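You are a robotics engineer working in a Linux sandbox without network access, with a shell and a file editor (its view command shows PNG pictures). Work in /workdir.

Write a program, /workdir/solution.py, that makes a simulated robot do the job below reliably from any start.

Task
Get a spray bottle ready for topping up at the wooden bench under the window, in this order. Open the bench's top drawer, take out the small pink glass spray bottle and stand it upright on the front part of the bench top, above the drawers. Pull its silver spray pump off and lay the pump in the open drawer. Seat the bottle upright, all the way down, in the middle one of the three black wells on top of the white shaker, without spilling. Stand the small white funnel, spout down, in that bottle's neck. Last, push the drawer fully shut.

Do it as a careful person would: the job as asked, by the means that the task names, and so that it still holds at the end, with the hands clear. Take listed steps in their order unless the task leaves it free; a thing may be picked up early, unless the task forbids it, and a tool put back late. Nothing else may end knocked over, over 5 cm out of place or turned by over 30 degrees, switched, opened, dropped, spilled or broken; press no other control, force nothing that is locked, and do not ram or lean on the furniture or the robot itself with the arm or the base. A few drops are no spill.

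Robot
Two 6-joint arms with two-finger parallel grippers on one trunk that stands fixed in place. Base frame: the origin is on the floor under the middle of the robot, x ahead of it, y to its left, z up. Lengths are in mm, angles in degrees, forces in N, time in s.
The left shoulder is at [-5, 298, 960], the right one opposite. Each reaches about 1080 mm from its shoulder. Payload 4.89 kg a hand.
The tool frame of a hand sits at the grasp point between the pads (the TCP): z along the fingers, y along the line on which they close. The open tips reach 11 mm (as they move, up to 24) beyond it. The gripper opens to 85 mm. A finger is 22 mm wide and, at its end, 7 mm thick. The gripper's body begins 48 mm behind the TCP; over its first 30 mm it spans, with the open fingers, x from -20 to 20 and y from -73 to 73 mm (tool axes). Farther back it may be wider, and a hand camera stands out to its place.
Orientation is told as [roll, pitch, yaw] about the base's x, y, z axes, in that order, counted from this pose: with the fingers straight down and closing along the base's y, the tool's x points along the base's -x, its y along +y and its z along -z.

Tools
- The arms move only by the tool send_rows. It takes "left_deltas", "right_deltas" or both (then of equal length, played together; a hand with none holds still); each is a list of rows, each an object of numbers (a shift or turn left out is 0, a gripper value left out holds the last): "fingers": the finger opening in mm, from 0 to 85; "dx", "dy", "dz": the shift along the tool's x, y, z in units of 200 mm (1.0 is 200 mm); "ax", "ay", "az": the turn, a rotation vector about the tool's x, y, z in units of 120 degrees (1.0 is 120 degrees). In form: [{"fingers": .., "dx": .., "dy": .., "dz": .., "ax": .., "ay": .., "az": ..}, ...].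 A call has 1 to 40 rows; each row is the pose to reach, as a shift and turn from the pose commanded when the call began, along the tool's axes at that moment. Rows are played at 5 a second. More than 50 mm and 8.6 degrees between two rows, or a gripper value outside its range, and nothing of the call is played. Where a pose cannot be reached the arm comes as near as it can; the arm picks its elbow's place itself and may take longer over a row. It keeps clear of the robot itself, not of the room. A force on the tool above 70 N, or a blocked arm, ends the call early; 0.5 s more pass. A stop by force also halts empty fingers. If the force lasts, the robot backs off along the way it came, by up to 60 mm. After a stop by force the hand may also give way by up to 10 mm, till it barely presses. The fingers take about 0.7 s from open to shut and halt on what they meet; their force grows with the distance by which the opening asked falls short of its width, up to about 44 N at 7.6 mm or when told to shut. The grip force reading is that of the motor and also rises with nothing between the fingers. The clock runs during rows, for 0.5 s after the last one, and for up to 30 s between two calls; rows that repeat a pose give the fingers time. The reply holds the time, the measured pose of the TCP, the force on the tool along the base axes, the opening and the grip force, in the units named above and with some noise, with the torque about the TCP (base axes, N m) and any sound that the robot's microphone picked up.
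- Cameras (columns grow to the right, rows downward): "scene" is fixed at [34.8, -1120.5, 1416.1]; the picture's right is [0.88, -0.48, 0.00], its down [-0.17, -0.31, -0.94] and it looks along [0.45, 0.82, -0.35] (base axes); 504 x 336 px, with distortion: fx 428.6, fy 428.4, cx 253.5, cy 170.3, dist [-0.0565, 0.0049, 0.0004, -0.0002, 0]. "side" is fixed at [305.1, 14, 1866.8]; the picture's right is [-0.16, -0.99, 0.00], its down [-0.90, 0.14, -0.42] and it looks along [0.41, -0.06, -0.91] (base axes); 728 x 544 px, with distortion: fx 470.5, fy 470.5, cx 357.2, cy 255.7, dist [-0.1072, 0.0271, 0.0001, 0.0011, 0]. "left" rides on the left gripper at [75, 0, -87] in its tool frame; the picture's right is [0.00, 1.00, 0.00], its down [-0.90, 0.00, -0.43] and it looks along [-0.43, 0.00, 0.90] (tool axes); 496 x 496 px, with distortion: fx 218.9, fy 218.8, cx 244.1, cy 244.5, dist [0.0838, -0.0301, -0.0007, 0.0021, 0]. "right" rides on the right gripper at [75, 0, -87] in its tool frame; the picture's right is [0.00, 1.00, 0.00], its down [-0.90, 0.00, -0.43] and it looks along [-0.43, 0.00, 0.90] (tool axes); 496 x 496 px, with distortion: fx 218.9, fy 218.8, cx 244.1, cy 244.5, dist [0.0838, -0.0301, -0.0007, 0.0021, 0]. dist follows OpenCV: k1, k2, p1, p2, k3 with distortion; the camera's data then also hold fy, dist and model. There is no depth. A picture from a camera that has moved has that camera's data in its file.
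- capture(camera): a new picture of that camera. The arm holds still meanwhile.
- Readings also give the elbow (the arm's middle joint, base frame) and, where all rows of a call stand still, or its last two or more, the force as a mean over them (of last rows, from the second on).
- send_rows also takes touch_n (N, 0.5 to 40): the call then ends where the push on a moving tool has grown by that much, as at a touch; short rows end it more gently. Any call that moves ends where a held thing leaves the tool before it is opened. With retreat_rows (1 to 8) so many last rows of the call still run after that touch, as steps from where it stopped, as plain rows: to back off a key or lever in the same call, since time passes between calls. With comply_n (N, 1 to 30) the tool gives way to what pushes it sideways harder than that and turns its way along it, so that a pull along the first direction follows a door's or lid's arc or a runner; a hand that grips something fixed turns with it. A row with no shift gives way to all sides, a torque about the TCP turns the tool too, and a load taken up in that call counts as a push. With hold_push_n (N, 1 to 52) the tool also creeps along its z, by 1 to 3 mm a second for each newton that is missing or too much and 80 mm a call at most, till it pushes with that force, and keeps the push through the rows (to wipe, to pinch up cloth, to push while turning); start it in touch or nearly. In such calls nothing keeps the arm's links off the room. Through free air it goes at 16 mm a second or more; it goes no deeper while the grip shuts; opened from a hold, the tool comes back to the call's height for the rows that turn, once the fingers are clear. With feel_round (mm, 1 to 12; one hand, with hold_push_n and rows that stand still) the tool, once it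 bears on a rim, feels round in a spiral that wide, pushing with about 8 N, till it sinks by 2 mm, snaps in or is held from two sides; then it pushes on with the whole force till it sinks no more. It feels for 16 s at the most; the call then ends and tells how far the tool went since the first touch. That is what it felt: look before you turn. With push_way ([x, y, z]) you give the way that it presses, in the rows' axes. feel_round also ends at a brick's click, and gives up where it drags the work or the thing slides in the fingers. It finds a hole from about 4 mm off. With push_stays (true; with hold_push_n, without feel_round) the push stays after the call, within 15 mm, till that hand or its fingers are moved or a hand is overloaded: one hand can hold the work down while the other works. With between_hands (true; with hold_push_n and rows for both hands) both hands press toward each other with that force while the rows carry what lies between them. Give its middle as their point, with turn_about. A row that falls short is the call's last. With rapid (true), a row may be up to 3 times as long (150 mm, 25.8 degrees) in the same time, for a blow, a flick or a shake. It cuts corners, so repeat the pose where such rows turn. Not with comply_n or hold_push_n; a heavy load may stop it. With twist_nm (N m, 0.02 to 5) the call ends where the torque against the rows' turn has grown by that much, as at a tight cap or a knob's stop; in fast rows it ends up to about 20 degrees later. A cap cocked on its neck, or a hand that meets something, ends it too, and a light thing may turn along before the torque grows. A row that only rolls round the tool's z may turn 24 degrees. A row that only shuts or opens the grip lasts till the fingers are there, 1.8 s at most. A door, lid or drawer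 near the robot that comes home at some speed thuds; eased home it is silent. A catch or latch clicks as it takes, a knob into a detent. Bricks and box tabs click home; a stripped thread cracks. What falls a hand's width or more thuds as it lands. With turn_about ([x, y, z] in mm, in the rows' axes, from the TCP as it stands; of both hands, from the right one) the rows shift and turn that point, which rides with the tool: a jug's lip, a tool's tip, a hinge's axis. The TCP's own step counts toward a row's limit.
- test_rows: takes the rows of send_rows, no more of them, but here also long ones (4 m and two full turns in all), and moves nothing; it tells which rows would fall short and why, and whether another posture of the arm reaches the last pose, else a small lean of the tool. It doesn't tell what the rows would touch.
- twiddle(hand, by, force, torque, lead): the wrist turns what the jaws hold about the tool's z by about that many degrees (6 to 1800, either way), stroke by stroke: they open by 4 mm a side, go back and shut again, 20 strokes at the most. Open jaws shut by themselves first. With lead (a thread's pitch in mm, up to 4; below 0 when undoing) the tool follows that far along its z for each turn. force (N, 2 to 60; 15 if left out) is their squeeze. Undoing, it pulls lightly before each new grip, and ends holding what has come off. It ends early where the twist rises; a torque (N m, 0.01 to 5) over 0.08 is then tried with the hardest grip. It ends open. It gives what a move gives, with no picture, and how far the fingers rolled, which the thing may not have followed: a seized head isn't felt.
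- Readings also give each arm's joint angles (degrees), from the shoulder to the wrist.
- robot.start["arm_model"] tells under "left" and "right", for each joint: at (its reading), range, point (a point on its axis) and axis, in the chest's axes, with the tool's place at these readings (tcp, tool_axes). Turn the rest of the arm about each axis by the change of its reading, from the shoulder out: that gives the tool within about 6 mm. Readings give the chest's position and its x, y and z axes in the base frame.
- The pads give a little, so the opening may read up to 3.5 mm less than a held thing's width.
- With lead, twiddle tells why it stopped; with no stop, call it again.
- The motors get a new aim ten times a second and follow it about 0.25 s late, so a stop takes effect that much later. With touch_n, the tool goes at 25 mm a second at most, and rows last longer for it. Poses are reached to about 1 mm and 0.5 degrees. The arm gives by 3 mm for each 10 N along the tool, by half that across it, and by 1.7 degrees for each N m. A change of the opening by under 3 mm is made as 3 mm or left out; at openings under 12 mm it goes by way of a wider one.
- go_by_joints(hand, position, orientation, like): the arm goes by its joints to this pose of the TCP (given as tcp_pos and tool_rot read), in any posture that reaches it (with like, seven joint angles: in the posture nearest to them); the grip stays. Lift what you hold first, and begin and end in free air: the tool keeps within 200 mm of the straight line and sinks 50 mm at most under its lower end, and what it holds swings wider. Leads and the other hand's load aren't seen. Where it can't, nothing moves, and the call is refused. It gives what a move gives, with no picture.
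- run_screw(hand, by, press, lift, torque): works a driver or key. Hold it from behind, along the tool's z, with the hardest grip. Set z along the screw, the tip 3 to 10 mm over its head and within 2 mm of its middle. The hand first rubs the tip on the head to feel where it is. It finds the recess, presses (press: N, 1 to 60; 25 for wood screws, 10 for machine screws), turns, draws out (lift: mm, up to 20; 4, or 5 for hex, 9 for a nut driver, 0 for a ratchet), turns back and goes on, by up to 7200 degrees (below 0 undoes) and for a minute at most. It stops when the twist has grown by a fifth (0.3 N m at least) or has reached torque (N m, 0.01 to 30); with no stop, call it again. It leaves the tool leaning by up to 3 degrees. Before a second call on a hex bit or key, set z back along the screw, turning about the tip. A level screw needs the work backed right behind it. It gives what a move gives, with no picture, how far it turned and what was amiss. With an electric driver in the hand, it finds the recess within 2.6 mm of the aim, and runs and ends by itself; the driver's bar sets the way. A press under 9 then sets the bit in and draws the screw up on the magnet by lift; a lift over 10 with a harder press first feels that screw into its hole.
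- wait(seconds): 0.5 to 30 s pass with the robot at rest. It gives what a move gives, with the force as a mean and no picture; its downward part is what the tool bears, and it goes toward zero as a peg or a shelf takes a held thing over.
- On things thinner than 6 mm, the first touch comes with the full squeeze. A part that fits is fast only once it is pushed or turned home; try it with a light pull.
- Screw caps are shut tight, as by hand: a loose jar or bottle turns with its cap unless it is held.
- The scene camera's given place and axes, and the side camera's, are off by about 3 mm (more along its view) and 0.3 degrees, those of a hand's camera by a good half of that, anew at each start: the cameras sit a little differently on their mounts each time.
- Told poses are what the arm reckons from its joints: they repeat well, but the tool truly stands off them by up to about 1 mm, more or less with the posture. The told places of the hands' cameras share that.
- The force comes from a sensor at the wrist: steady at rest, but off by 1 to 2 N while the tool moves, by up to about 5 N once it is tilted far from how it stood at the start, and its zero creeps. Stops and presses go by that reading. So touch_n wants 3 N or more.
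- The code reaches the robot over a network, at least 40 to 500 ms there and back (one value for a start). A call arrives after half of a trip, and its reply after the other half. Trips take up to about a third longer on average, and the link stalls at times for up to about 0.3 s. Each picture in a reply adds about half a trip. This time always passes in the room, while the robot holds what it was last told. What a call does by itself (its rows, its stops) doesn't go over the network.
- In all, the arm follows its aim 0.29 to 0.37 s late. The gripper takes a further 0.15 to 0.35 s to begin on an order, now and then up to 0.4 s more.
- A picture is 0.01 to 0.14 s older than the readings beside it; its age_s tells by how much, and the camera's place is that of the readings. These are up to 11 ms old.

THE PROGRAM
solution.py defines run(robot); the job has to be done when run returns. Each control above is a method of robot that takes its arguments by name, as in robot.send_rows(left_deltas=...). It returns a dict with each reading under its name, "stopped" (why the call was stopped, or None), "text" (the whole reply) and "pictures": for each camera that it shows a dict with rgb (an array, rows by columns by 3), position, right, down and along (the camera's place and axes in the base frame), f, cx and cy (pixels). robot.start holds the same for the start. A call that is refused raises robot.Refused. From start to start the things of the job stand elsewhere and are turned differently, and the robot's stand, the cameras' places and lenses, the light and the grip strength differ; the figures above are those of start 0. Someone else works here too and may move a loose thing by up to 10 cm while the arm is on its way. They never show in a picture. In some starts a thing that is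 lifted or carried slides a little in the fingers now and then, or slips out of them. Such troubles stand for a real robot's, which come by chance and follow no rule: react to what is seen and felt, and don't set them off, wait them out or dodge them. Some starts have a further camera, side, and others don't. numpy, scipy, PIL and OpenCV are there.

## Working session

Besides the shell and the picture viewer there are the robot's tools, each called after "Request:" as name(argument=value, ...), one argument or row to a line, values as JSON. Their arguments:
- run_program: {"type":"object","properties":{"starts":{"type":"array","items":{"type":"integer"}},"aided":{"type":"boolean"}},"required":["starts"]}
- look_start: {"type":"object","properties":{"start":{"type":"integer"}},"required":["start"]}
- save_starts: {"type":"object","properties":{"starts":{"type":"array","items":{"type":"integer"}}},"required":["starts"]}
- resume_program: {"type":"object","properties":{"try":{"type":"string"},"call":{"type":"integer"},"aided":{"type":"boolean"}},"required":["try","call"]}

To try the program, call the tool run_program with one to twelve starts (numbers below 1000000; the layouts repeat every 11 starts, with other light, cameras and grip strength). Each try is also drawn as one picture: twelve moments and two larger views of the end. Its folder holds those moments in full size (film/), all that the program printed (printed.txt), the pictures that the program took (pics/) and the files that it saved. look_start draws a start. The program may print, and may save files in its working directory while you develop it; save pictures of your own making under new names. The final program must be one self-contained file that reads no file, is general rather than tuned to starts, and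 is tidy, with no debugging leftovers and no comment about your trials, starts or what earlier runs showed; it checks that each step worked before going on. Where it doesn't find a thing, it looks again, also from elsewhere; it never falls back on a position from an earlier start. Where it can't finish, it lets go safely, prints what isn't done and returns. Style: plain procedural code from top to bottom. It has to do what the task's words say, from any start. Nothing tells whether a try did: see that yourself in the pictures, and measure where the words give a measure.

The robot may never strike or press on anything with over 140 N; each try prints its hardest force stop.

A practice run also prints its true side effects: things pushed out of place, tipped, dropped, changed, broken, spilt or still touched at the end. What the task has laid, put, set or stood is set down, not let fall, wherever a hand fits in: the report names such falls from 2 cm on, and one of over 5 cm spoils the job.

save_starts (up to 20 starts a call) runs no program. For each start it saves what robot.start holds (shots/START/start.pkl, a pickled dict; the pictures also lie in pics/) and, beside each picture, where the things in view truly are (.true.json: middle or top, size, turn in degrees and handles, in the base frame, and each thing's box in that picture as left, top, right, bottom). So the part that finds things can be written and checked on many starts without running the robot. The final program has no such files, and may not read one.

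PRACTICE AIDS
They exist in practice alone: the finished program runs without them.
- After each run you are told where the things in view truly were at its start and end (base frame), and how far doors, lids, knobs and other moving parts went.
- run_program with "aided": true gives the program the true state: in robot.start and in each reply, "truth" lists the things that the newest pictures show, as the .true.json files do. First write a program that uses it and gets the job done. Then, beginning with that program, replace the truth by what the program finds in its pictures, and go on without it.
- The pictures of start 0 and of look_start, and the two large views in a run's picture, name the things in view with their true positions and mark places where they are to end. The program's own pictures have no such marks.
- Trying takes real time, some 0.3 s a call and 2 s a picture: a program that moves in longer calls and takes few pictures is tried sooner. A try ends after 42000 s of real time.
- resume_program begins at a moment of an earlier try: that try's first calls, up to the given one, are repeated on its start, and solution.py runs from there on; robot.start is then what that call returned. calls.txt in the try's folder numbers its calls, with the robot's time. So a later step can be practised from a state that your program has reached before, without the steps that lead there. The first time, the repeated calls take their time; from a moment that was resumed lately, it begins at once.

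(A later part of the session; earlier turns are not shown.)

```bash
cd /workdir/dev && cat build.sh && wc -l p1.py p2.py p3.py tail.py && cat p1.py
```

```text
#!/bin/bash
cd /workdir/dev; cat p1.py p2.py p3.py > prog.py; if [ "$1" = final ]; then cp prog.py ../solution.py; else cat prog.py tail.py $1 > ../solution.py; fi; python -c "import ast;ast.parse(open('/workdir/solution.py').read())"
  273 p1.py
  351 p2.py
  682 p3.py
   71 tail.py
 1377 total
"""Gets the small pink spray bottle ready for topping up.

Things are found by matching their shapes in the pictures of the two hand cameras. Once the top
drawer's handle is found, all places are in the bench frame: its origin lies on the floor under the
bench's front edge, in line with the middle of the handle; x runs into the bench, y to the left and
z up. A round thing is given by a point and an axis: the bottle and its pump by the bottle's foot
and the way up from it, the funnel by the middle of its mouth and the way to its spout.
Lengths are in mm, angles in degrees, forces in N.
"""
import cv2
import numpy as np
from scipy.ndimage import maximum_filter
from scipy.spatial import KDTree
from scipy.spatial.transform import Rotation

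UP = np.array([0.0, 0.0, 1.0])
ATTEMPTS = 6  # for each step of the job
GENTLY = 6  # mm a row: the pace at which things are lifted and the bottle is carried

# The robot; its places are in the base frame.
HANDS = ("left", "right")
SHOULDERS = {"left": (-5, 298, 960), "right": (-5, -298, 960)}
PARKING = {"left": (400, 280, 1200), "right": (400, -560, 1250)}
WRIST_REACH = 885  # from the shoulder
NEAREST_HANDLE = 255  # the left hand cannot work a handle nearer to the trunk than this
CAMERA_IN_TOOL = (75, 0, -87)
PAD_SIDE = (11, 44.25, 49.25, -26, 8.3)  # the light side of an open finger's pad: x, from y, to y, from z, to z

# The furniture.
BENCH_TOP, BENCH_UNDERSIDE, SHAKER_TOP = 900, 873, 965
HANDLE_HEIGHT, HANDLE_OVERHANG = 798, 21
DRAWER_FLOOR, DRAWER_RIM, DRAWER_HALF_WIDTH, HANDLE_TO_INSIDE, DRAWER_PULL = 717, 866, 195, 56, 342
RACK_TOP, WELL_FLOOR = 1020, 984
RACK_RIMS = [(36, -89, 89), (25, -25, 25), (25, -80, -35), (25, 35, 80)]  # half depth, from y, to y
BESIDE_HANDLE = (-20, 200, 285)  # from the handle: where the left hand's way to it begins
FRONT_SPOT = np.array([50.0, 60.0, BENCH_TOP])  # where the bottle is stood
MEETING = np.array([85.0, 160.0, BENCH_TOP + 95])  # where the funnel changes hands

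# The things.
BOTTLE_HEIGHT = 74
FUNNEL_RADIUS, FUNNEL_LENGTH, FUNNEL_SLANT = 23.5, 52.5, 36
SPOUT_CLEAR, SPOUT_IN_NECK = 16, 21.5  # the spout's tip: over the neck while it is aimed, and in it when seated
# For each part that is gripped: its width, the opening asked to hold it, and the opening that frees it.
GRIPS = {"handle": (9.6, 0, 26), "bottle": (40, 0, 64), "pump's collar": (24, 0, 40), "pump": (24, 0, 34),
         "funnel's spout": (7.6, 4.1, 40), "funnel's wall": (5.5, 0, 22)}
# For a thing on its side: a place on its axis, how high that is, and how far the axis points down.
LYING = {"bottle": (30, 20, 0), "pump": (73, 12.5, 18), "funnel": (41, 7, 22)}
# The fingers that take it at that place: their turn from the axis's heading, and their pitch.
LYING_GRIPS = {"bottle": (0, 114), "pump": (0, 110), "funnel": (180, 80)}
# The least score at which a thing counts as seen, standing and lying.
LEAST_SCORES = {"bottle": (0.28, 0.3), "pump": (None, 0.4), "funnel": (0.48, 0.5)}

# Round things are lists of their edges, with a weight for each:
# ("wall", weight, radius, height, radius, height) is the outline of a cone or cylinder;
# ("ring" | "near" | "far", weight, radius, height, slope of its wall) is a circle or a half of it;
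# a "rim" is a whole circle when it is seen from its open side, and else the near half.
HANDLE_BAR, HANDLE_LEG = [("wall", 1, 4.8, -50, 4.8, 50)], [("wall", 1, 4.8, 12, 4.8, 34)]
CAP = [("ring", 1, 12.5, 28, 0), ("wall", 0.7, 12.5, 0, 12.5, 28), ("near", 0.5, 12.5, 0, 0)]
BODY = [("wall", 0.6, 20, 2, 20, 50), ("near", 0.4, 20, 1, 0), ("far", 0.6, 20, 50, 0),
        ("wall", 0.6, 19, 54, 11, 62)]
MOUTH = [("ring", 4, 6.6, 74, 0), ("wall", 2, 7.5, 64, 7.5, 74)]
PUMP = [("ring", 2, 12, 77.5, 0), ("near", 1, 12, 69, 0), ("wall", 2, 12, 69, 12, 77.5),
        ("ring", 1, 5.75, 93.5, 0), ("wall", 2, 5.75, 82, 5.75, 93.5)]
TUBE = [("wall", 1, 1.5, 12, 1.5, 66)]
CONE = [("rim", 1, 24, 0.5, -0.72), ("wall", 1, 23.3, 2, 5, 28)]
SPOUT = [("wall", 3, 3.9, 31, 2.7, 52.5), ("far", 2, 2.7, 52.5, 0)]

state = {}  # the newest readings, the bench frame, what has been found and what the hands hold


class Trouble(Exception):
    """A step did not go as it should."""


def check(condition, complaint):
    if not condition:
        raise Trouble(complaint)


# ---------------------------------------------------------------- geometry

def unit(vector):
    vector = np.asarray(vector, float)
    return vector / np.linalg.norm(vector, axis=-1, keepdims=True)


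def length(vector):
    return np.linalg.norm(vector, axis=-1)


def way(heading, pitch=0):
    """The direction with this heading that points down by pitch."""
    heading, pitch = np.radians(heading), np.radians(pitch)
    return np.stack(np.broadcast_arrays(np.cos(heading) * np.cos(pitch), np.sin(heading) * np.cos(pitch),
                                        -np.sin(pitch)), -1)


def heading_of(vector):
    return np.degrees(np.arctan2(vector[1], vector[0]))


def tool_axes(along, camera_side):
    """Tool axes (as columns) with the fingers along one direction and the camera toward another."""
    z = unit(along)
    x = unit(camera_side - z * (z * camera_side).sum(-1, keepdims=True))
    return np.stack([x, np.cross(z, x), z], -1)


def aim(heading, pitch):
    """Tool axes for fingers along way(heading, pitch) that close on a level line.

    The camera is under the fingers, or over them if the pitch is above 90.
    """
    return tool_axes(way(heading, pitch), way(heading, pitch + 90))


def around(middle, reach, step):
    """Values at even steps to both sides of a middle one."""
    return middle + step * np.arange(-(reach // step), reach // step + 1)


def in_bench_frame(point):
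    return (np.asarray(point, float) - state["origin"]) @ state["turn"]


# ---------------------------------------------------------------- moving

def pose(hand):
    """Place and axes of a hand's tool."""
    turn = Rotation.from_euler("xyz", state["readings"][hand + "_tool_rot"], degrees=True).as_matrix()
    return in_bench_frame(state["readings"][hand + "_tcp_pos"]), state["turn"].T @ turn @ np.diag([-1, 1, -1])


def opening(hand):
    return state["readings"][hand + "_gripper_width"]


def wrist_roll(hand):
    return state["readings"][hand + "_joint angles"][-1]


def lost(hand):
    """Whether the fingers are not halted by the part that they should hold."""
    part = state["loads"][hand]
    return bool(part) and not max(GRIPS[part][0] - 4.5, 0.7 * GRIPS[part][0]) < opening(hand) < GRIPS[part][0] + 3


def send(robot, hand, rows, **options):
    """Play rows on one hand; gives why they were stopped, if they were."""
    try:
        reply = robot.send_rows(**{hand + "_deltas": rows}, **options)
    except robot.Refused as refusal:
        raise Trouble(f"a move was refused: {refusal}") from refusal
    state["readings"].update(reply)
    check(not lost(hand), f"the {state['loads'][hand]} is not in the {hand} hand")
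    return reply["stopped"]


def move(robot, hand, place, axes=None, fingers=None, step=35, **options):
    """Move in a straight line with a soft start and end; gives why it was stopped, if it was."""
    for _ in range(4):
        start, start_axes = pose(hand)
        shift = (np.asarray(place, float) - start) @ start_axes
        turn = Rotation.from_matrix(np.eye(3) if axes is None else start_axes.T @ axes).as_rotvec(degrees=True)
        count = int(np.ceil(max(1, length(shift) / step, length(turn) / 7)))
        pace = np.ones(count) if count < 3 else np.r_[0.4, np.ones(count - 1), 0.5, 0.15]
        rows = [dict(zip(("dx", "dy", "dz", "ax", "ay", "az"), (np.r_[shift / 200, turn / 120] * share).tolist()))
                for share in np.r_[np.cumsum(pace) / pace.sum(), 1]]
        if fingers is not None:
            rows = [dict(row, fingers=float(fingers)) for row in rows]
        stopped = send(robot, hand, rows[:40], **options)
        if stopped or len(rows) <= 40:
            break
    return stopped


def go(robot, hand, place, axes=None, fingers=None, step=35, **options):
    """A move that has to arrive."""
    stopped = move(robot, hand, place, axes, fingers, step, **options)
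    check(not stopped, f"the {hand} hand was stopped: {stopped}")
    check(length(pose(hand)[0] - place) < 12, f"the {hand} hand cannot reach {np.round(place)}")


def go_by(robot, hand, shift, **options):
    go(robot, hand, pose(hand)[0] + shift, **options)


def back_off(robot, hand, distance):
    go_by(robot, hand, -distance * pose(hand)[1][:, 2], step=15)


def rise(robot, hand, height):
    """Go straight up to this height at least; from the back of the drawer, round the bench's edge."""
    (x, y, z), step = pose(hand)[0], GENTLY if state["loads"][hand] else 25
    if z < DRAWER_FLOOR + 70 and x > -60:
        go(robot, hand, (x, y, z + 36), step=step)
        go(robot, hand, (-60, y, z + 36), step=step)
    if z < height - 2:
        move(robot, hand, np.r_[pose(hand)[0][:2], height], step=step)


def lower(robot, hand, expected, limit=8):
    """Go down until the hand or its load rests on something; gives how far above the expected height that is."""
    x, y, z = pose(hand)[0]
    for _ in range(5):
        stopped = move(robot, hand, (x, y, expected - limit), step=3, touch_n=4)
        before, z = z, pose(hand)[0][2]
        if not stopped or z < expected + 3 or before - z < 2:
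            break
    return z - expected


def turn_to(robot, hand, heading, pitch):
    """Turn a hand that points down to aim(heading, pitch), the way round that its wrist allows."""
    place, axes = pose(hand)
    start, roll = heading_of(axes[:, 1]) - 90, wrist_roll(hand)
    change = roll - ((roll + start - heading + 180) % 360 - 180)
    count = int(abs(change) // 120) + 1
    for share in np.arange(1, count + 1) / count:
        go(robot, hand, place, aim(start + change * share, pitch))


def park(robot, hand):
    """Take an empty hand up and away from the bench."""
    home = in_bench_frame(PARKING[hand])
    rise(robot, hand, 1080)
    x, y, z = pose(hand)[0]
    if x > max(100, home[0] + 20):
        move(robot, hand, (max(80, home[0]), y, z))
    if abs(wrist_roll(hand)) > 140:
        turn_to(robot, hand, 0, 90)
    go(robot, hand, home, aim(0, 90), fingers=85)


# ---------------------------------------------------------------- holding

def grip(robot, hand, width):
    send(robot, hand, [{"fingers": float(width)}] * 3)


def take(robot, hand, part):
    """Shut the fingers on a part, on a thin one gently; from now on each move checks that it is held."""
    width, asked, _ = GRIPS[part]
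    if width < 9:
        grip(robot, hand, 13.5)
    state["loads"][hand] = part
    grip(robot, hand, asked)


def release(robot, hand):
    part, state["loads"][hand] = state["loads"][hand], None
    grip(robot, hand, GRIPS[part][2])


def note_load(hand, point, axis):
    """Keep in mind how a thing that is at this point and axis sits in a hand."""
    place, axes = pose(hand)
    state["in hand"][hand] = (point - place) @ axes, axis @ axes


def load_pose(hand):
    (place, axes), (point, axis) = pose(hand), state["in hand"][hand]
    return place + axes @ point, axes @ axis


def bring(robot, hand, point, axis, like=None, **options):
    """Take a hand's load to this point and axis, with tool axes as near as can be to the given or present ones."""
    own_point, own_axis = state["in hand"][hand]
    like = pose(hand)[1] if like is None else like
    axes = Rotation.align_vectors([axis], [like @ own_axis])[0].as_matrix() @ like
    go(robot, hand, point - axes @ own_point, axes, **options)
```

```bash
cd /workdir/dev && cat p2.py
```

```text
# ---------------------------------------------------------------- pictures

def hand_depth(origin, rays, hands):
    """Distance along each ray to the nearest gripper, which is taken as a few boxes."""
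    depth = np.full(rays.shape[:2], 1e4)
    for tcp, axes, width in hands:
        half = width / 2
        tip = 12 + 13 * np.sqrt(max(0, 1 - (width / 85) ** 2))
        boxes = [([-21, -50, -200], [21, 50, -47]), ([-38, -45, -200], [38, 45, -70])]
        for side in (-1, 1):
            boxes.append(([-13, side * half, -25], [13, side * (half + 13), tip]))
            boxes.append(([-20, side * half, -90], [20, side * 85, -18]))
        start, slowness = (origin - tcp) @ axes, 1 / (rays @ axes + 1e-9)
        for low, high in boxes:
            a, b = (low - start) * slowness, (high - start) * slowness
            near, far = np.minimum(a, b).max(-1), np.maximum(a, b).min(-1)
            depth = np.where((far > near) & (near > 0), np.minimum(depth, near), depth)
    return depth.astype(np.float32)


def edge_map(image, softness, power):
    """Direction (as a doubled angle) and strength of an image's edges; a power of 1 makes all equally strong."""
    gx, gy = cv2.Sobel(image, -1, 1, 0) / 8, cv2.Sobel(image, -1, 0, 1) / 8
    xx, yy, xy = [cv2.GaussianBlur(m.sum(-1), (0, 0), 0.6) for m in (gx * gx, gy * gy, gx * gy)]
    return np.dstack([xx - yy, 2 * xy]) / (xx + yy + softness ** 2)[..., None] ** power


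def make_view(picture, origin, axes, hands):
    """A picture made ready for matching: edge directions, colour maps and what the hands hide."""
    rgb = picture["rgb"].astype(np.float32)
    r, g, b = np.log(cv2.GaussianBlur(rgb, (0, 0), 0.8) + 10).transpose(2, 0, 1)
    light = (r + g + b) / 3
    lens = np.array([[picture["f"], 0, picture["cx"]],
                     [0, picture.get("fy", picture["f"]), picture["cy"]], [0, 0, 1.0]])
    dist = np.array(picture.get("dist", np.zeros(5)), float)
    rows, columns = light.shape
    pixels = np.dstack(np.meshgrid(np.arange(0.5, columns, 2), np.arange(0.5, rows, 2)))
    flat = cv2.undistortPoints(pixels.reshape(-1, 1, 2), lens, dist).reshape(pixels.shape)
    rays = unit(np.dstack([flat, np.ones(flat.shape[:2])])) @ axes
    depth = cv2.erode(hand_depth(origin, rays, hands), np.ones((3, 3)))
    return {"origin": origin, "axes": axes, "lens": lens, "dist": dist,
            "edges": edge_map(np.dstack([light, 1.2 * (r - g), 1.2 * (g - b)]), 0.05, 1),
            "crisp edges": edge_map(rgb / 255, 0.02, 0.5),
            "hands": cv2.resize(depth, (columns, rows), interpolation=cv2.INTER_NEAREST),
            "dark": -light,
            "white": light - 1.5 * np.abs(r - b),
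            "brass": (g - b) - (r - g) + 0.4 * light,
            "magenta": 2 * np.clip(r + b - 2 * g, 0, 0.5),
            "pink": 0.5 * light + np.minimum(r - g, 0.3) - 2 * (g - b)}


def look(robot, hand, hiding=HANDS):
    """A new view from a hand's camera, in which what lies behind these hands counts as unseen."""
    picture = robot.capture(camera=hand)["pictures"][hand]
    origin = in_bench_frame(picture["position"]) + pose(hand)[1] @ state["mounts"][hand]
    axes = np.array([picture["right"], picture["down"], picture["along"]]) @ state["turn"]
    return make_view(picture, origin, axes, [(*pose(side), opening(side)) for side in hiding])


def look_from(robot, hand, place, axes, fingers=None):
    stopped = move(robot, hand, place, axes, fingers)
    check(not stopped, f"the {hand} hand was stopped: {stopped}")
    return look(robot, hand)


def project(view, points):
    """Pixel positions of points."""
    local = (points - view["origin"]) @ view["axes"].T
    depth = np.maximum(local[..., 2], 1)
    x, y = np.clip(local[..., 0] / depth, -1.5, 1.5), np.clip(local[..., 1] / depth, -1.5, 1.5)
    k1, k2, p1, p2, k3 = view["dist"]
    r2 = x * x + y * y
    radial = 1 + r2 * (k1 + r2 * (k2 + r2 * k3))
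    bent = np.stack([x * radial + 2 * p1 * x * y + p2 * (r2 + 2 * x * x),
                     y * radial + 2 * p2 * x * y + p1 * (r2 + 2 * y * y)], -1)
    return (bent * np.diag(view["lens"])[:2] + view["lens"][:2, 2]).astype(np.float32)


def sample(image, pixels, mode=cv2.INTER_LINEAR):
    """Values of an image at pixel positions; zero outside of it."""
    count = pixels.size // 2
    table = np.pad(pixels.reshape(-1, 2), ((0, -count % 1024), (0, 0))).reshape(-1, 1024, 2)
    values = cv2.remap(image, table, None, mode).reshape((-1,) + image.shape[2:])
    return values[:count].reshape(pixels.shape[:-1] + image.shape[2:])


def in_sight(view, points, pixels):
    """Which points lie in the picture and are not behind a gripper."""
    distance = np.linalg.norm(points - view["origin"], axis=-1)
    return distance < sample(view["hands"], pixels, cv2.INTER_NEAREST)


# ---------------------------------------------------------------- matching shapes

def round_frame(foot, axis, eye):
    """For round things: the ways toward the eye and across, and the eye's distance and height."""
    height = ((eye - foot) * axis).sum(-1, keepdims=True)
    level = eye - foot - height * axis
    distance = np.linalg.norm(level, axis=-1, keepdims=True) + 1e-6
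    toward = level / distance
    return toward[:, None], np.cross(axis, toward)[:, None], distance, height


def outline(shape, foot, axis, eye):
    """Points, directions and weights of the edges that a round thing shows to an eye."""
    toward, across, distance, height = round_frame(foot, axis, eye)
    axis, foot = np.broadcast_to(axis, foot.shape)[:, None], foot[:, None]
    parts = []
    for kind, weight, *size in shape:
        if kind == "wall":
            r0, z0, r1, z1 = size
            slope, share = (r1 - r0) / (z1 - z0), np.tile(np.arange(0.5, 6) / 6, 2)[:, None]
            cos = (r0 + slope * (height - z0)) / distance
            sin = np.sqrt(np.maximum(1 - cos ** 2, 0)) * np.repeat([1, -1], 6)
            out = toward * np.clip(cos, -1, 1)[..., None] + across * sin[..., None]
            parts.append((foot + out * (r0 + (r1 - r0) * share) + axis * (z0 + (z1 - z0) * share),
                          unit(out * slope + axis), (sin != 0) * weight * np.hypot(r1 - r0, z1 - z0) / 6))
        else:
            r, z, slope = size
            angle = np.arange(0.5, 20) * np.pi / 10
            cos, sin = np.cos(angle)[:, None], np.sin(angle)[:, None]
            facing = distance * cos.T - r - slope * (height - z) > 0
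            shown = {"ring": facing | True, "near": facing, "far": ~facing, "rim": facing | (height < z)}[kind]
            parts.append((foot + (toward * cos + across * sin) * r + axis * z,
                          across * cos - toward * sin, shown * weight * r * np.pi / 10))
    return [np.concatenate(column, 1) for column in zip(*parts)]


def shares(weights):
    return weights / (weights.sum(-1, keepdims=True) + 1e-9)


def per_share_shown(total, shown, views):
    """A sum over the part of a model that is in sight, scaled so that a mere glimpse counts for little."""
    return total / (np.maximum(shown, 0.55 * len(views)) + 0.15 * len(views))


def edge_match(views, edges_for):
    """How well the pictures' edges run along a model's, from -1 to 1, for each of its poses."""
    agreed, shown = 0, 0
    for view in views:
        points, ways, weights = edges_for(view["origin"])
        pixels = project(view, points)
        dx, dy = np.moveaxis(project(view, points + 0.5 * ways) - pixels, -1, 0)
        length2, edges = dx * dx + dy * dy + 1e-9, sample(view["edges"], pixels)
        agreement = (edges[..., 0] * (dy * dy - dx * dx) - edges[..., 1] * 2 * dx * dy) / length2
        weights = shares(weights * np.sqrt(length2)) * in_sight(view, points, pixels)
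        agreed, shown = agreed + (agreement * weights).sum(-1), shown + weights.sum(-1)
    return per_share_shown(agreed, shown, views)


def colour_match(views, colour, pairs_for):
    """How much more of a colour a model's inner points show than their outer partners, -1 to 1."""
    more, shown = 0, 0
    for view in views:
        inner, outer, weights = pairs_for(view["origin"])
        a, b = project(view, inner), project(view, outer)
        weights = shares(weights * np.ones(a.shape[:-1])) * in_sight(view, inner, a) * in_sight(view, outer, b)
        contrast = np.tanh(2 * (sample(view[colour], a) - sample(view[colour], b)))
        more, shown = more + (contrast * weights).sum(-1), shown + weights.sum(-1)
    return per_share_shown(more, shown, views)


def round_edges(views, shape, foot, axis=UP):
    return edge_match(views, lambda eye: outline(shape, foot, axis, eye))


def round_colour(views, colour, inner, outer, foot, axis=UP):
    def pairs_for(eye):
        (a, _, weights), (b, _, shown) = outline(inner, foot, axis, eye), outline(outer, foot, axis, eye)
        return a, b, weights * (shown > 0)

    return colour_match(views, colour, pairs_for)


def placed(points, poses):
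    """Model points moved to each of the poses (x, y, z, yaw)."""
    x, y, z = np.asarray(points, float).T
    cos, sin = np.cos(np.radians(poses[:, 3:])), np.sin(np.radians(poses[:, 3:]))
    return np.stack([x * cos - y * sin, x * sin + y * cos, z + 0 * cos], -1) + poses[:, None, :3]


def lattice(*ranges):
    """All combinations of the values given for each coordinate."""
    return np.stack(np.meshgrid(*[np.atleast_1d(r) for r in ranges], indexing="ij"), -1).astype(float)


def scores_of(score, poses):
    flat = poses.reshape(-1, poses.shape[-1])
    return np.concatenate([score(flat[i:i + 4000]) for i in range(0, len(flat), 4000)]).reshape(poses.shape[:-1])


def refine(score, pose, steps):
    """Climb from a pose to the nearest best score; a step of zero keeps that coordinate."""
    moves = lattice(*[[0, -step, step] if step else [0] for step in steps]).reshape(-1, len(steps))
    pose, scale = np.array(pose, float), 1.0
    for _ in range(40):
        values = score(pose + moves * scale)
        best = values.argmax()
        pose = pose + moves[best] * scale
        scale *= 0.5 if best == 0 else 1
        if scale < 0.1:
            break
    return pose, values[best]


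def peaks(score, poses, apart=5):
    """The poses of a lattice at which the score is locally best, the best first."""
    values = scores_of(score, poses)
    top = values == maximum_filter(values, apart)
    order = np.argsort(-values[top])
    return poses[top][order], values[top][order]


def best_fit(score, poses, steps):
    """The best pose and its score, from a search over a lattice."""
    return max((refine(score, pose, steps) for pose in peaks(score, poses)[0][:4]), key=lambda fit: fit[1])


# ---------------------------------------------------------------- the things of the job

def pads_score(view, place, axes, shifts):
    """The pads of a hand's open fingers, for each of these shifts of its own camera."""
    x, y0, y1, z0, z1 = PAD_SIDE
    sides = [(x, y, z) for y in (-y1, -y0, y0, y1) for z in np.linspace(z0 + 3, z1 - 3, 10)]
    ends = [(x, side * y, z) for side in (-1, 1) for y in np.linspace(y0 + 1.5, y1 - 1.5, 5) for z in (z0, z1)]
    ways = np.array([axes[:, 2]] * len(sides) + [axes[:, 1]] * len(ends))
    return edge_match([view], lambda eye: (place + (sides + ends - shifts[:, None]) @ axes.T, ways, 1))


def handle_score(views, poses, edge=True):
    """A brass bar on two legs, under the bench's edge; the pose is the middle of the bar."""
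    bar, legs = np.linspace(-52, 52, 7), [(x, side) for x in (12, 18, 24) for side in (-1, 1)]
    inner = [(0, y, 0) for y in bar] * 2 + [(x, side * 60, 0) for x, side in legs] * 2
    outer = [(x, y, 0) for x in (-12, 12) for y in bar] + [(x, side * y, 0) for y in (46, 74) for x, side in legs]
    along = way(poses[:, 3] + 90)
    value = (2 * colour_match(views, "brass", lambda eye: (placed(inner, poses), placed(outer, poses), 1))
             + 2 * round_edges(views, HANDLE_BAR, poses[:, :3], along)
             + sum(round_edges(views, HANDLE_LEG, poses[:, :3] + y * along, way(poses[:, 3])) for y in (-61, 61))) / 6
    if edge:
        line = placed([(HANDLE_OVERHANG, y, BENCH_TOP - HANDLE_HEIGHT) for y in around(0, 300, 40)], poses)
        value = 0.8 * value + 0.2 * edge_match(views, lambda eye: (line, along[:, None], 1))
    return value


def rack_score(views, poses):
    """The rims of the black rack and its three wells; the pose is the middle of its top."""
    points, ways, inner, outer = [], [], [], []
    for x, y0, y1 in RACK_RIMS:
        for share in np.linspace(0.15, 0.85, 4):
            points += [(side * x, y0 + (y1 - y0) * share, 0) for side in (-1, 1)]
            points += [(x * (2 * share - 1), y, 0) for y in (y0, y1)]
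            ways += [(0, 1, 0), (0, 1, 0), (1, 0, 0), (1, 0, 0)]
    for share in np.linspace(-0.9, 0.9, 5):
        inner += [(31, 89 * share, 0), (36 * share, 84, 0), (36 * share, -84, 0)]
        outer += [(41, 89 * share, 0), (36 * share, 94, 0), (36 * share, -94, 0)]
    points, ways = placed(points, poses), placed(ways, poses) - poses[:, None, :3]
    return (2 * edge_match(views, lambda eye: (points, ways, 1))
            + colour_match(views, "dark", lambda eye: (placed(inner, poses), placed(outer, poses), 1))) / 3


def glass_score(views, foot, axis=UP):
    """The pink tint of the bottle's body."""
    inner = [("wall", 1, 17, 5, 17, 50), ("wall", 1, 17, 42, 12, 58), ("near", 1, 17, 3, 0)]
    outer = [("wall", 1, 23, 5, 23, 50), ("wall", 1, 24, 44, 18, 62), ("near", 1, 23, -2, 0)]
    return round_colour(views, "magenta", inner, outer, foot, axis)


def closed_bottle_score(views, foot, axis=UP):
    """The bottle with its silver pump on."""
    silver = round_colour(views, "white", [("ring", 1, 9, 77.5, 0)], [("ring", 1, 16, 75, 0)], foot, axis)
    return (4 * round_edges(views, BODY + PUMP, foot, axis) + silver + 2 * glass_score(views, foot, axis)) / 7


def mouth_score(views, foot, axis=UP):
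    """The bright pink ring of the bottle's open mouth."""
    ring = [("ring", 1, 6.6, BOTTLE_HEIGHT, 0)] * 2
    beside = [("ring", 1, radius, BOTTLE_HEIGHT, 0) for radius in (2.5, 11)]
    return (round_edges(views, MOUTH, foot, axis) + round_colour(views, "pink", ring, beside, foot, axis)) / 2


def open_bottle_score(views, foot, axis=UP):
    return (2 * mouth_score(views, foot, axis) + round_edges(views, BODY, foot, axis)
            + 2 * glass_score(views, foot, axis)) / 5


def bottle_score(views, foot, axis=UP):
    """The bottle with or without its pump."""
    return np.maximum(closed_bottle_score(views, foot, axis), open_bottle_score(views, foot, axis))


def pump_score(views, foot, axis=UP):
    """The pump by itself, with its white tube."""
    tube = round_colour(views, "white", [("wall", 1, 0.1, 13, 0.1, 66)], [("wall", 1, 5, 13, 5, 66)], foot, axis)
    return (round_edges(views, PUMP + TUBE, foot, axis) + tube) / 2


def funnel_score(views, mouth, axis=UP):
    """The white funnel before a darker ground."""
    inner = [("rim", 1, 21, 2, -0.72), ("wall", 1, 20, 3, 2, 27), ("wall", 0.5, 0.5, 36, 0.5, 50)]
    outer = [("rim", 1, 27.5, -1, -0.72), ("wall", 1, 27, 4, 8, 31), ("wall", 1, 7.5, 38, 6.5, 52)]
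    white = round_colour(views, "white", inner, outer, mouth, axis)
    return (round_edges(views, CONE + SPOUT, mouth, axis) + white) / 2


def hanging_funnel_score(views, mouth, axis):
    """The funnel by its edges alone, which holds before a light or a dark ground and next to the fingers."""
    views = [dict(view, edges=0.2 * view["edges"] + 3.2 * view["crisp edges"]) for view in views]
    return round_edges(views, CONE + SPOUT, mouth, axis)


def standing(score, views, places):
    """Point and score of the best match for an upright thing at these places (values for x, y and z)."""
    steps = [1, 1, 1 if np.size(places[2]) > 1 else 0]
    return best_fit(lambda points: score(views, points), lattice(*places), steps)


def lying(score, views, places, thing):
    """Point, axis and score of the best match for a thing on its side at these places of a surface."""
    along, height, slant = LYING[thing]

    def posed(poses):
        axis = way(poses[:, 3], slant)
        return poses[:, :3] + height * UP - along * axis, axis

    poses = lattice(*places, range(0, 360, 9))
    found, value = best_fit(lambda poses: score(views, *posed(poses)), poses, (1, 1, 0, 2))
    points, axes = posed(found[None])
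    return points[0], axes[0], value


def held(score, views, hand):
    """Point, axis and score of a hand's load, which may have slid and swung between the pads."""
    (place, axes), (point, axis) = pose(hand), load_pose(hand)
    pinch = place + 14 * axes[:, 2]

    def posed(slides):
        swings = Rotation.from_rotvec(slides[:, 3:] @ axes.T[:2], degrees=True)
        return pinch + swings.apply(point - pinch) + slides[:, :3] @ axes.T, swings.apply(axis)

    slides = lattice(*[around(0, *sizes) for sizes in ((12, 1.5), (1.5, 1.5), (12, 1.5), (12, 3), (21, 1.5))])
    slide, value = best_fit(lambda slides: score(views, *posed(slides)), slides, (1, 1, 1, 2, 2))
    points, turned = posed(slide[None])
    return points[0], turned[0], value


def near(point, reach, step=3):
    """The places of a level square round a point."""
    return around(point[0], reach, step), around(point[1], reach, step), point[2]
```

```bash
cd /workdir/dev && sed -n 1,330p p3.py
```

```text
# ---------------------------------------------------------------- room for the hands

def drawer_front():
    """Where the inside of the open drawer begins."""
    return state["handle"][0] + HANDLE_TO_INSIDE


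def obstacles(height):
    """Boxes (two corners each) that a hand has to keep clear of when it works at this height."""
    front, half = drawer_front(), DRAWER_HALF_WIDTH
    boxes = [((front - 22, -half - 35, 0), (front, half + 35, DRAWER_RIM)),
             ((front, half, 0), (0, half + 15, DRAWER_RIM)), ((front, -half - 15, 0), (0, -half, DRAWER_RIM))]
    if height < BENCH_TOP:
        return boxes + [((0, -999, BENCH_UNDERSIDE), (999, 999, BENCH_TOP)),
                        ((15, -999, BENCH_TOP), (999, 999, BENCH_TOP + 95))]
    if "bottle" in state:
        boxes.append((state["bottle"] - (20, 20, 0), state["bottle"] + (20, 20, BOTTLE_HEIGHT)))
    if "well" in state:
        x, y, _ = state["well"]
        boxes.append(((x - 36, y - 89, 0), (x + 36, y + 89, RACK_TOP)))
        if height < SHAKER_TOP:
            boxes.append(((x - 110, y - 120, 0), (x + 110, y + 120, SHAKER_TOP)))
            boxes.append(((x - 129, y - 88, 0), (x, y - 62, SHAKER_TOP - 14)))  # the shaker's speed dial
    return boxes


def hand_balls(hand, places, axes, width):
    """Middles and radii of balls that cover a gripper, its camera and the arm's wrist, at each pose."""
    balls = [(0, 0, -80, 40), (0, 0, -120, 40), (0, 0, -170, 42), (0, 0, -242, 55), (75, 0, -100, 30),
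             (-36, 0, -100, 26), (-36, 0, -130, 26)]
    for side in (-1, 1):
        balls += [(0, side * (width / 2 + 5), 8, 14), (0, side * (width / 2 + 10), -15, 14),
                  (0, side * (width * 0.35 + 26), -35, 17), (0, side * (width * 0.15 + 43), -58, 20)]
    balls = np.array(balls, float)
    middles = places[:, None] + np.einsum("...ij,kj->...ki", axes, balls[:, :3])
    wrist = middles[:, 3]
    leftward = unit(np.cross(UP, wrist - in_bench_frame(SHOULDERS[hand])))
    backward = unit(np.cross(leftward, axes[..., 2]))
    outward = leftward * np.sign(SHOULDERS[hand][1])
    joints = [wrist + back * backward + out * outward for back, out in ((80, 0), (145, 0), (100, 90), (100, 165))]
    return np.concatenate([middles, np.stack(joints, 1)], 1), np.r_[balls[:, 3], [46] * 4]


def hand_room(hand, places, axes, width):
    """The gap that a hand at each of these poses leaves to the obstacles and to the end of its reach."""
    middles, radii = hand_balls(hand, places, axes, width)
    gaps = [(length(middles - np.clip(middles, *box)) - radii).min(-1) for box in obstacles(places[:, 2].min())]
    return np.min(gaps + [WRIST_REACH - length(middles[:, 3] - in_bench_frame(SHOULDERS[hand]))], axis=0)


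def roomiest(hand, part, grips):
    """Of these poses on a part, the first with ample room on the way in, or else the one with most."""
    back = np.arange(0, 90, 20)[:, None]
    rooms = [min(15, hand_room(hand, place - back * axes[:, 2], axes, GRIPS[part][2]).min()) for place, axes in grips]
    check(max(rooms) > -6, f"there is no room to take the {part}")
    return grips[np.argmax(rooms)]


# ---------------------------------------------------------------- finding and taking things

def surface(name):
    """The places of a surface on which a thing may be."""
    if name == "drawer":
        return np.arange(drawer_front() + 10, 40, 3), around(0, DRAWER_HALF_WIDTH - 10, 3), DRAWER_FLOOR
    if name == "shaker":
        return near(np.r_[state["well"][:2], SHAKER_TOP], 115)
    return np.arange(6, 240, 3), around({"bench middle": 90, "bench left": 350}[name], 180, 3), BENCH_TOP


def survey(robot, hand, places, sides=(-80, 0, 80)):
    """Three views of a surface from above."""
    x, y, z = min(np.mean(places[0]) + 5, 30), np.mean(places[1]), places[2] + 248
    return [look_from(robot, hand, (x + 30 * (i % 2), y + side, z), aim(0, 90), 85) for i, side in enumerate(sides)]


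def find(robot, hand, thing, score, surfaces):
    """Point and axis of a thing that stands or lies on one of these surfaces."""
    least_standing, least_lying = LEAST_SCORES[thing]
    for sides in ((-80, 0, 80), (130, 40, -130)):
        for places in map(surface, surfaces):
            views = survey(robot, hand, places, sides)
            foot, upright = standing(score, views, places) if least_standing else (None, 0)
            if upright and upright > least_standing + 0.08:
                return foot, UP
            point, axis, value = lying(score, views, places, thing)
            if value > max(least_lying, upright):
                return point, axis
            if upright and upright > least_standing:
                return foot, UP
    raise Trouble(f"the {thing} is not seen")


def hover(robot, hand, thing, score, point, pose_for):
    """Come to rest over a standing thing, following it if it has been moved; gives its point."""
    for _ in range(4):
        views = [look_from(robot, hand, *pose_for(point))]
        before, (point, value) = point, standing(score, views, near(point, 110))
        check(value > LEAST_SCORES[thing][0], f"the {thing} is no longer where it was seen")
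        if length(point - before) < 8:
            return point
    raise Trouble(f"the {thing} does not stay in one place")


def lying_grips(thing, part, point, axis):
    """The poses, best first, in which a hand can take this part of a thing that lies on its side."""
    if part == "funnel's wall":
        return [wall_grip(point, axis, side) for side in way([0, -25, 25, -45, 45]) @ tool_axes(axis, UP).T]
    (along, height, _), (turn, best_pitch) = LYING[thing], LYING_GRIPS[thing]
    grips = []
    for pitch in (best_pitch, 90):
        axes = aim(heading_of(axis) + turn, pitch)
        tips = -25 * axes[2, 2] + 11 * abs(axes[2, 0])
        grips.append((point + along * axis + axes[:, 2] * (tips - height) / axes[2, 2], axes))
    return grips


def take_lying(robot, hand, thing, part, score, point, axis):
    """Pick up a thing that lies on its side by this part."""
    along, height, _ = LYING[thing]
    for look_again in (True, True, False):
        place, axes = roomiest(hand, part, lying_grips(thing, part, point, axis))
        heading, before = heading_of(axes[:, 1]) - 90, place - 90 * axes[:, 2]
        pitch = np.degrees(np.arccos(axes[:, 2] @ way(heading)))
        if pose(hand)[1][:, 1] @ axes[:, 1] < 0.8 or length(pose(hand)[0] - before) > 100:
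            rise(robot, hand, 1100)
            go(robot, hand, (min(before[0], 60), before[1], 1100))
            turn_to(robot, hand, heading, pitch)
            move(robot, hand, np.r_[before[:2], max(before[2], 1070)], axes, GRIPS[part][2])
        go(robot, hand, before, axes, GRIPS[part][2], touch_n=10)
        if look_again:
            places = near(point + along * axis - height * UP, 110)
            point, axis, value = lying(score, [look(robot, hand)], places, thing)
            check(value > LEAST_SCORES[thing][1] - 0.05, f"the {thing} is no longer where it was seen")
    go(robot, hand, place, step=8, touch_n=8)
    take(robot, hand, part)
    note_load(hand, point, axis)
    rise(robot, hand, max(1020, place[2] + 110))
    go(robot, hand, np.r_[min(place[0], 60), pose(hand)[0][1:]], step=GENTLY)
    turn_to(robot, hand, 0, pitch)


# ---------------------------------------------------------------- the drawer

def set_camera(robot, hand):
    """See how a hand's camera truly sits, by the pads of its own fingers."""
    state["mounts"][hand] = np.zeros(3)
    grip(robot, hand, 85)
    for _ in range(2):
        view, shifts = look(robot, hand, hiding=()), lattice(around(0, 7, 1), around(0, 5, 1), around(0, 9, 1))
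        shift, value = best_fit(lambda shifts: pads_score(view, *pose(hand), shifts), shifts, (0.5, 0.5, 0.5))
        if value > 0.5:
            state["mounts"][hand] = shift
            return
        park(robot, hand)


def find_bench(robot):
    """Find the top drawer's handle and set the bench frame by it."""
    state.update(origin=np.zeros(3), turn=np.eye(3))
    for hand in HANDS:
        set_camera(robot, hand)
    park(robot, "right")
    poses = lattice(np.arange(420, 850, 4), np.arange(-550, 250, 8), HANDLE_HEIGHT, around(0, 12, 6))
    views = [look_from(robot, "left", (440, 0, 1180), aim(0, 80))]
    for place in ((420, -200, 1120), (480, 150, 1200), (460, -280, 1200)):
        views = [views[-1], look_from(robot, "left", place, aim(0, 75))]
        found, value = best_fit(lambda poses: handle_score(views, poses), poses, (2, 2, 0, 0.5))
        if value > 0.5:
            break
    check(value > 0.5, "the top drawer's handle is not seen")
    ahead = way(found[3])
    state["turn"] = np.column_stack([ahead, np.cross(UP, ahead), UP])
    state["origin"] = np.r_[found[:2], 0] + HANDLE_OVERHANG * ahead
    state["handle"] = in_bench_frame(found[:3])
    see_handle(robot)
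    state["origin"] = state["origin"] + (state["handle"][0] + HANDLE_OVERHANG) * ahead
    state["handle"][0] = -HANDLE_OVERHANG


def handle_grip():
    """Place and axes of the left tool on the handle."""
    axes = tool_axes(way(0, 52) + (0, -0.42, 0), way(90))
    return state["handle"] + (0, 15, 0) - 8 * axes[:, 2], axes


def see_handle(robot):
    """From just in front of the handle, see how far out it stands."""
    (x, y, z), (place, axes) = state["handle"], handle_grip()
    if pose("left")[0][1] > 350:
        go(robot, "left", state["handle"] + BESIDE_HANDLE, axes)
    for offset in ((-20, 0, 30), (-50, 30, 90), (-20, -40, 130)):
        views = [look_from(robot, "left", place - 80 * axes[:, 2] + offset, axes, GRIPS["handle"][2])]
        poses = lattice(around(x, 45, 3), around(y, 12, 4), z, 0)
        found, value = best_fit(lambda poses: handle_score(views, poses, edge=False), poses, (1, 1, 0, 0))
        if value > 0.5:
            state["handle"] = np.array([found[0], y, z])
            return
    raise Trouble("the drawer's handle is not seen")


def take_handle(robot):
    see_handle(robot)
    place, axes = handle_grip()
    go(robot, "left", place - 40 * axes[:, 2], axes)
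    go(robot, "left", place, axes, step=8, touch_n=12)
    take(robot, "left", "handle")


def slide_drawer(robot, goal, **options):
    """Move the handle along the runners and keep track of it; gives why that was stopped, if it was."""
    start = pose("left")[0]
    try:
        return move(robot, "left", start + (goal - state["handle"][0], 0, 0), **options)
    finally:
        state["handle"] = state["handle"] + (pose("left")[0][0] - start[0], 0, 0)


def leave_handle(robot):
    release(robot, "left")
    back_off(robot, "left", 50)
    see_handle(robot)


def open_drawer(robot):
    goal = max(-HANDLE_OVERHANG - DRAWER_PULL, NEAREST_HANDLE - state["origin"][0])
    take_handle(robot)
    slide_drawer(robot, goal, step=10, comply_n=10)
    leave_handle(robot)
    check(state["handle"][0] < goal + 20, "the drawer did not come out far enough")
    move(robot, "left", state["handle"] + BESIDE_HANDLE)
    park(robot, "left")


def shut_drawer(robot):
    shut = -HANDLE_OVERHANG
    take_handle(robot)
    if state["handle"][0] < shut - 20:
        slide_drawer(robot, shut - 10, step=10, comply_n=10)
    for _ in range(6):
        stopped = slide_drawer(robot, state["handle"][0] + 24, step=0.7, touch_n=15)
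        if stopped and state["handle"][0] > shut - 4:
            break
    leave_handle(robot)
    check(state["handle"][0] > shut - 2, "the drawer is not fully shut")
    park(robot, "left")


# ---------------------------------------------------------------- the bottle

def over_bottle(foot):
    """The plainest pose over the bottle from which it can be taken."""
    choices = [aim(heading, pitch) for heading in (0, -45, 45, -90, 90, 150) for pitch in (80, 90, 65, 55)]
    place, axes = roomiest("right", "bottle", [(foot + 44 * UP - 10 * axes[:, 2], axes) for axes in choices])
    return place - 80 * axes[:, 2], axes, GRIPS["bottle"][2]


def take_from_above(robot, foot):
    along = pose("right")[1][:, 2]
    place = foot + 44 * UP - 10 * along
    go(robot, "right", place - 70 * along)
    go(robot, "right", place, step=10, touch_n=8)
    take(robot, "right", "bottle")
    note_load("right", foot, UP)


def take_from_side(robot, score, foot, heading, height):
    """Take the standing bottle with the right hand, at this height over its foot."""
    axes = aim(heading, 24)
    place = foot + height * UP - 10 * axes[:, 2]
    go(robot, "right", foot - 110 * way(heading, 30) + 85 * UP, aim(heading, 45), 70)
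    views = [look_from(robot, "right", place - 60 * axes[:, 2], axes)]
    check(standing(score, views, near(foot, 6))[1] > 0.17, "the bottle is no longer where it was seen")
    go(robot, "right", place, axes, step=10, touch_n=8)
    take(robot, "right", "bottle")
    note_load("right", foot, UP)


def lift_bottle(robot, height):
    """Raise the bottle that the right hand holds until its foot is at this height at least."""
    rise(robot, "right", pose("right")[0][2] + height - load_pose("right")[0][2])


def set_down(robot, hand, floor):
    """Lower the bottle until it stands on a floor of this height, and let go of it."""
    gap = lower(robot, hand, pose(hand)[0][2] + floor - load_pose(hand)[0][2], 12)
    check(gap < (8 if floor == WELL_FLOOR else 25), "the bottle did not come all the way down")
    release(robot, hand)


def stand_at_front(robot):
    """Stand the bottle that the right hand holds near the bench's front edge."""
    own_axis = state["in hand"]["right"][1]
    like = aim(10, np.degrees(np.arctan2(-own_axis[2], -own_axis[0])))
    if load_pose("right")[0][0] > 170:
        lift_bottle(robot, RACK_TOP + 22)
        bring(robot, "right", np.r_[FRONT_SPOT[:2], RACK_TOP + 22], UP, like, step=GENTLY)
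    lift_bottle(robot, BENCH_TOP + 35)
    bring(robot, "right", FRONT_SPOT + 30 * UP, UP, like, step=GENTLY)
    set_down(robot, "right", BENCH_TOP)
    state["bottle"] = FRONT_SPOT
    back_off(robot, "right", 80)
    rise(robot, "right", BENCH_TOP + 130)


def bottle_at_front(robot, score):
    """See to it that the bottle stands at the front of the bench, under the right hand; gives its foot."""
    for _ in range(4):
        if "bottle" in state:
            foot, axis = state.pop("bottle"), UP
        else:
            foot, axis = find(robot, "right", "bottle", score, ("drawer", "bench middle", "bench left"))
        if axis[2] < 0.9:
            take_lying(robot, "right", "bottle", "bottle", score, foot, axis)
        else:
            foot = hover(robot, "right", "bottle", score, foot, over_bottle)
            if np.all(np.abs(foot - FRONT_SPOT) < (15, 45, 1)):
                state["bottle"] = foot
                return foot
            take_from_above(robot, foot)
        stand_at_front(robot)
    raise Trouble("the bottle does not stay at the front of the bench")


def stand_bottle(robot):
    bottle_at_front(robot, closed_bottle_score)


def find_well(robot):
    """The middle of the floor of the rack's middle well."""
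    for y in (60, 220, -100):
```

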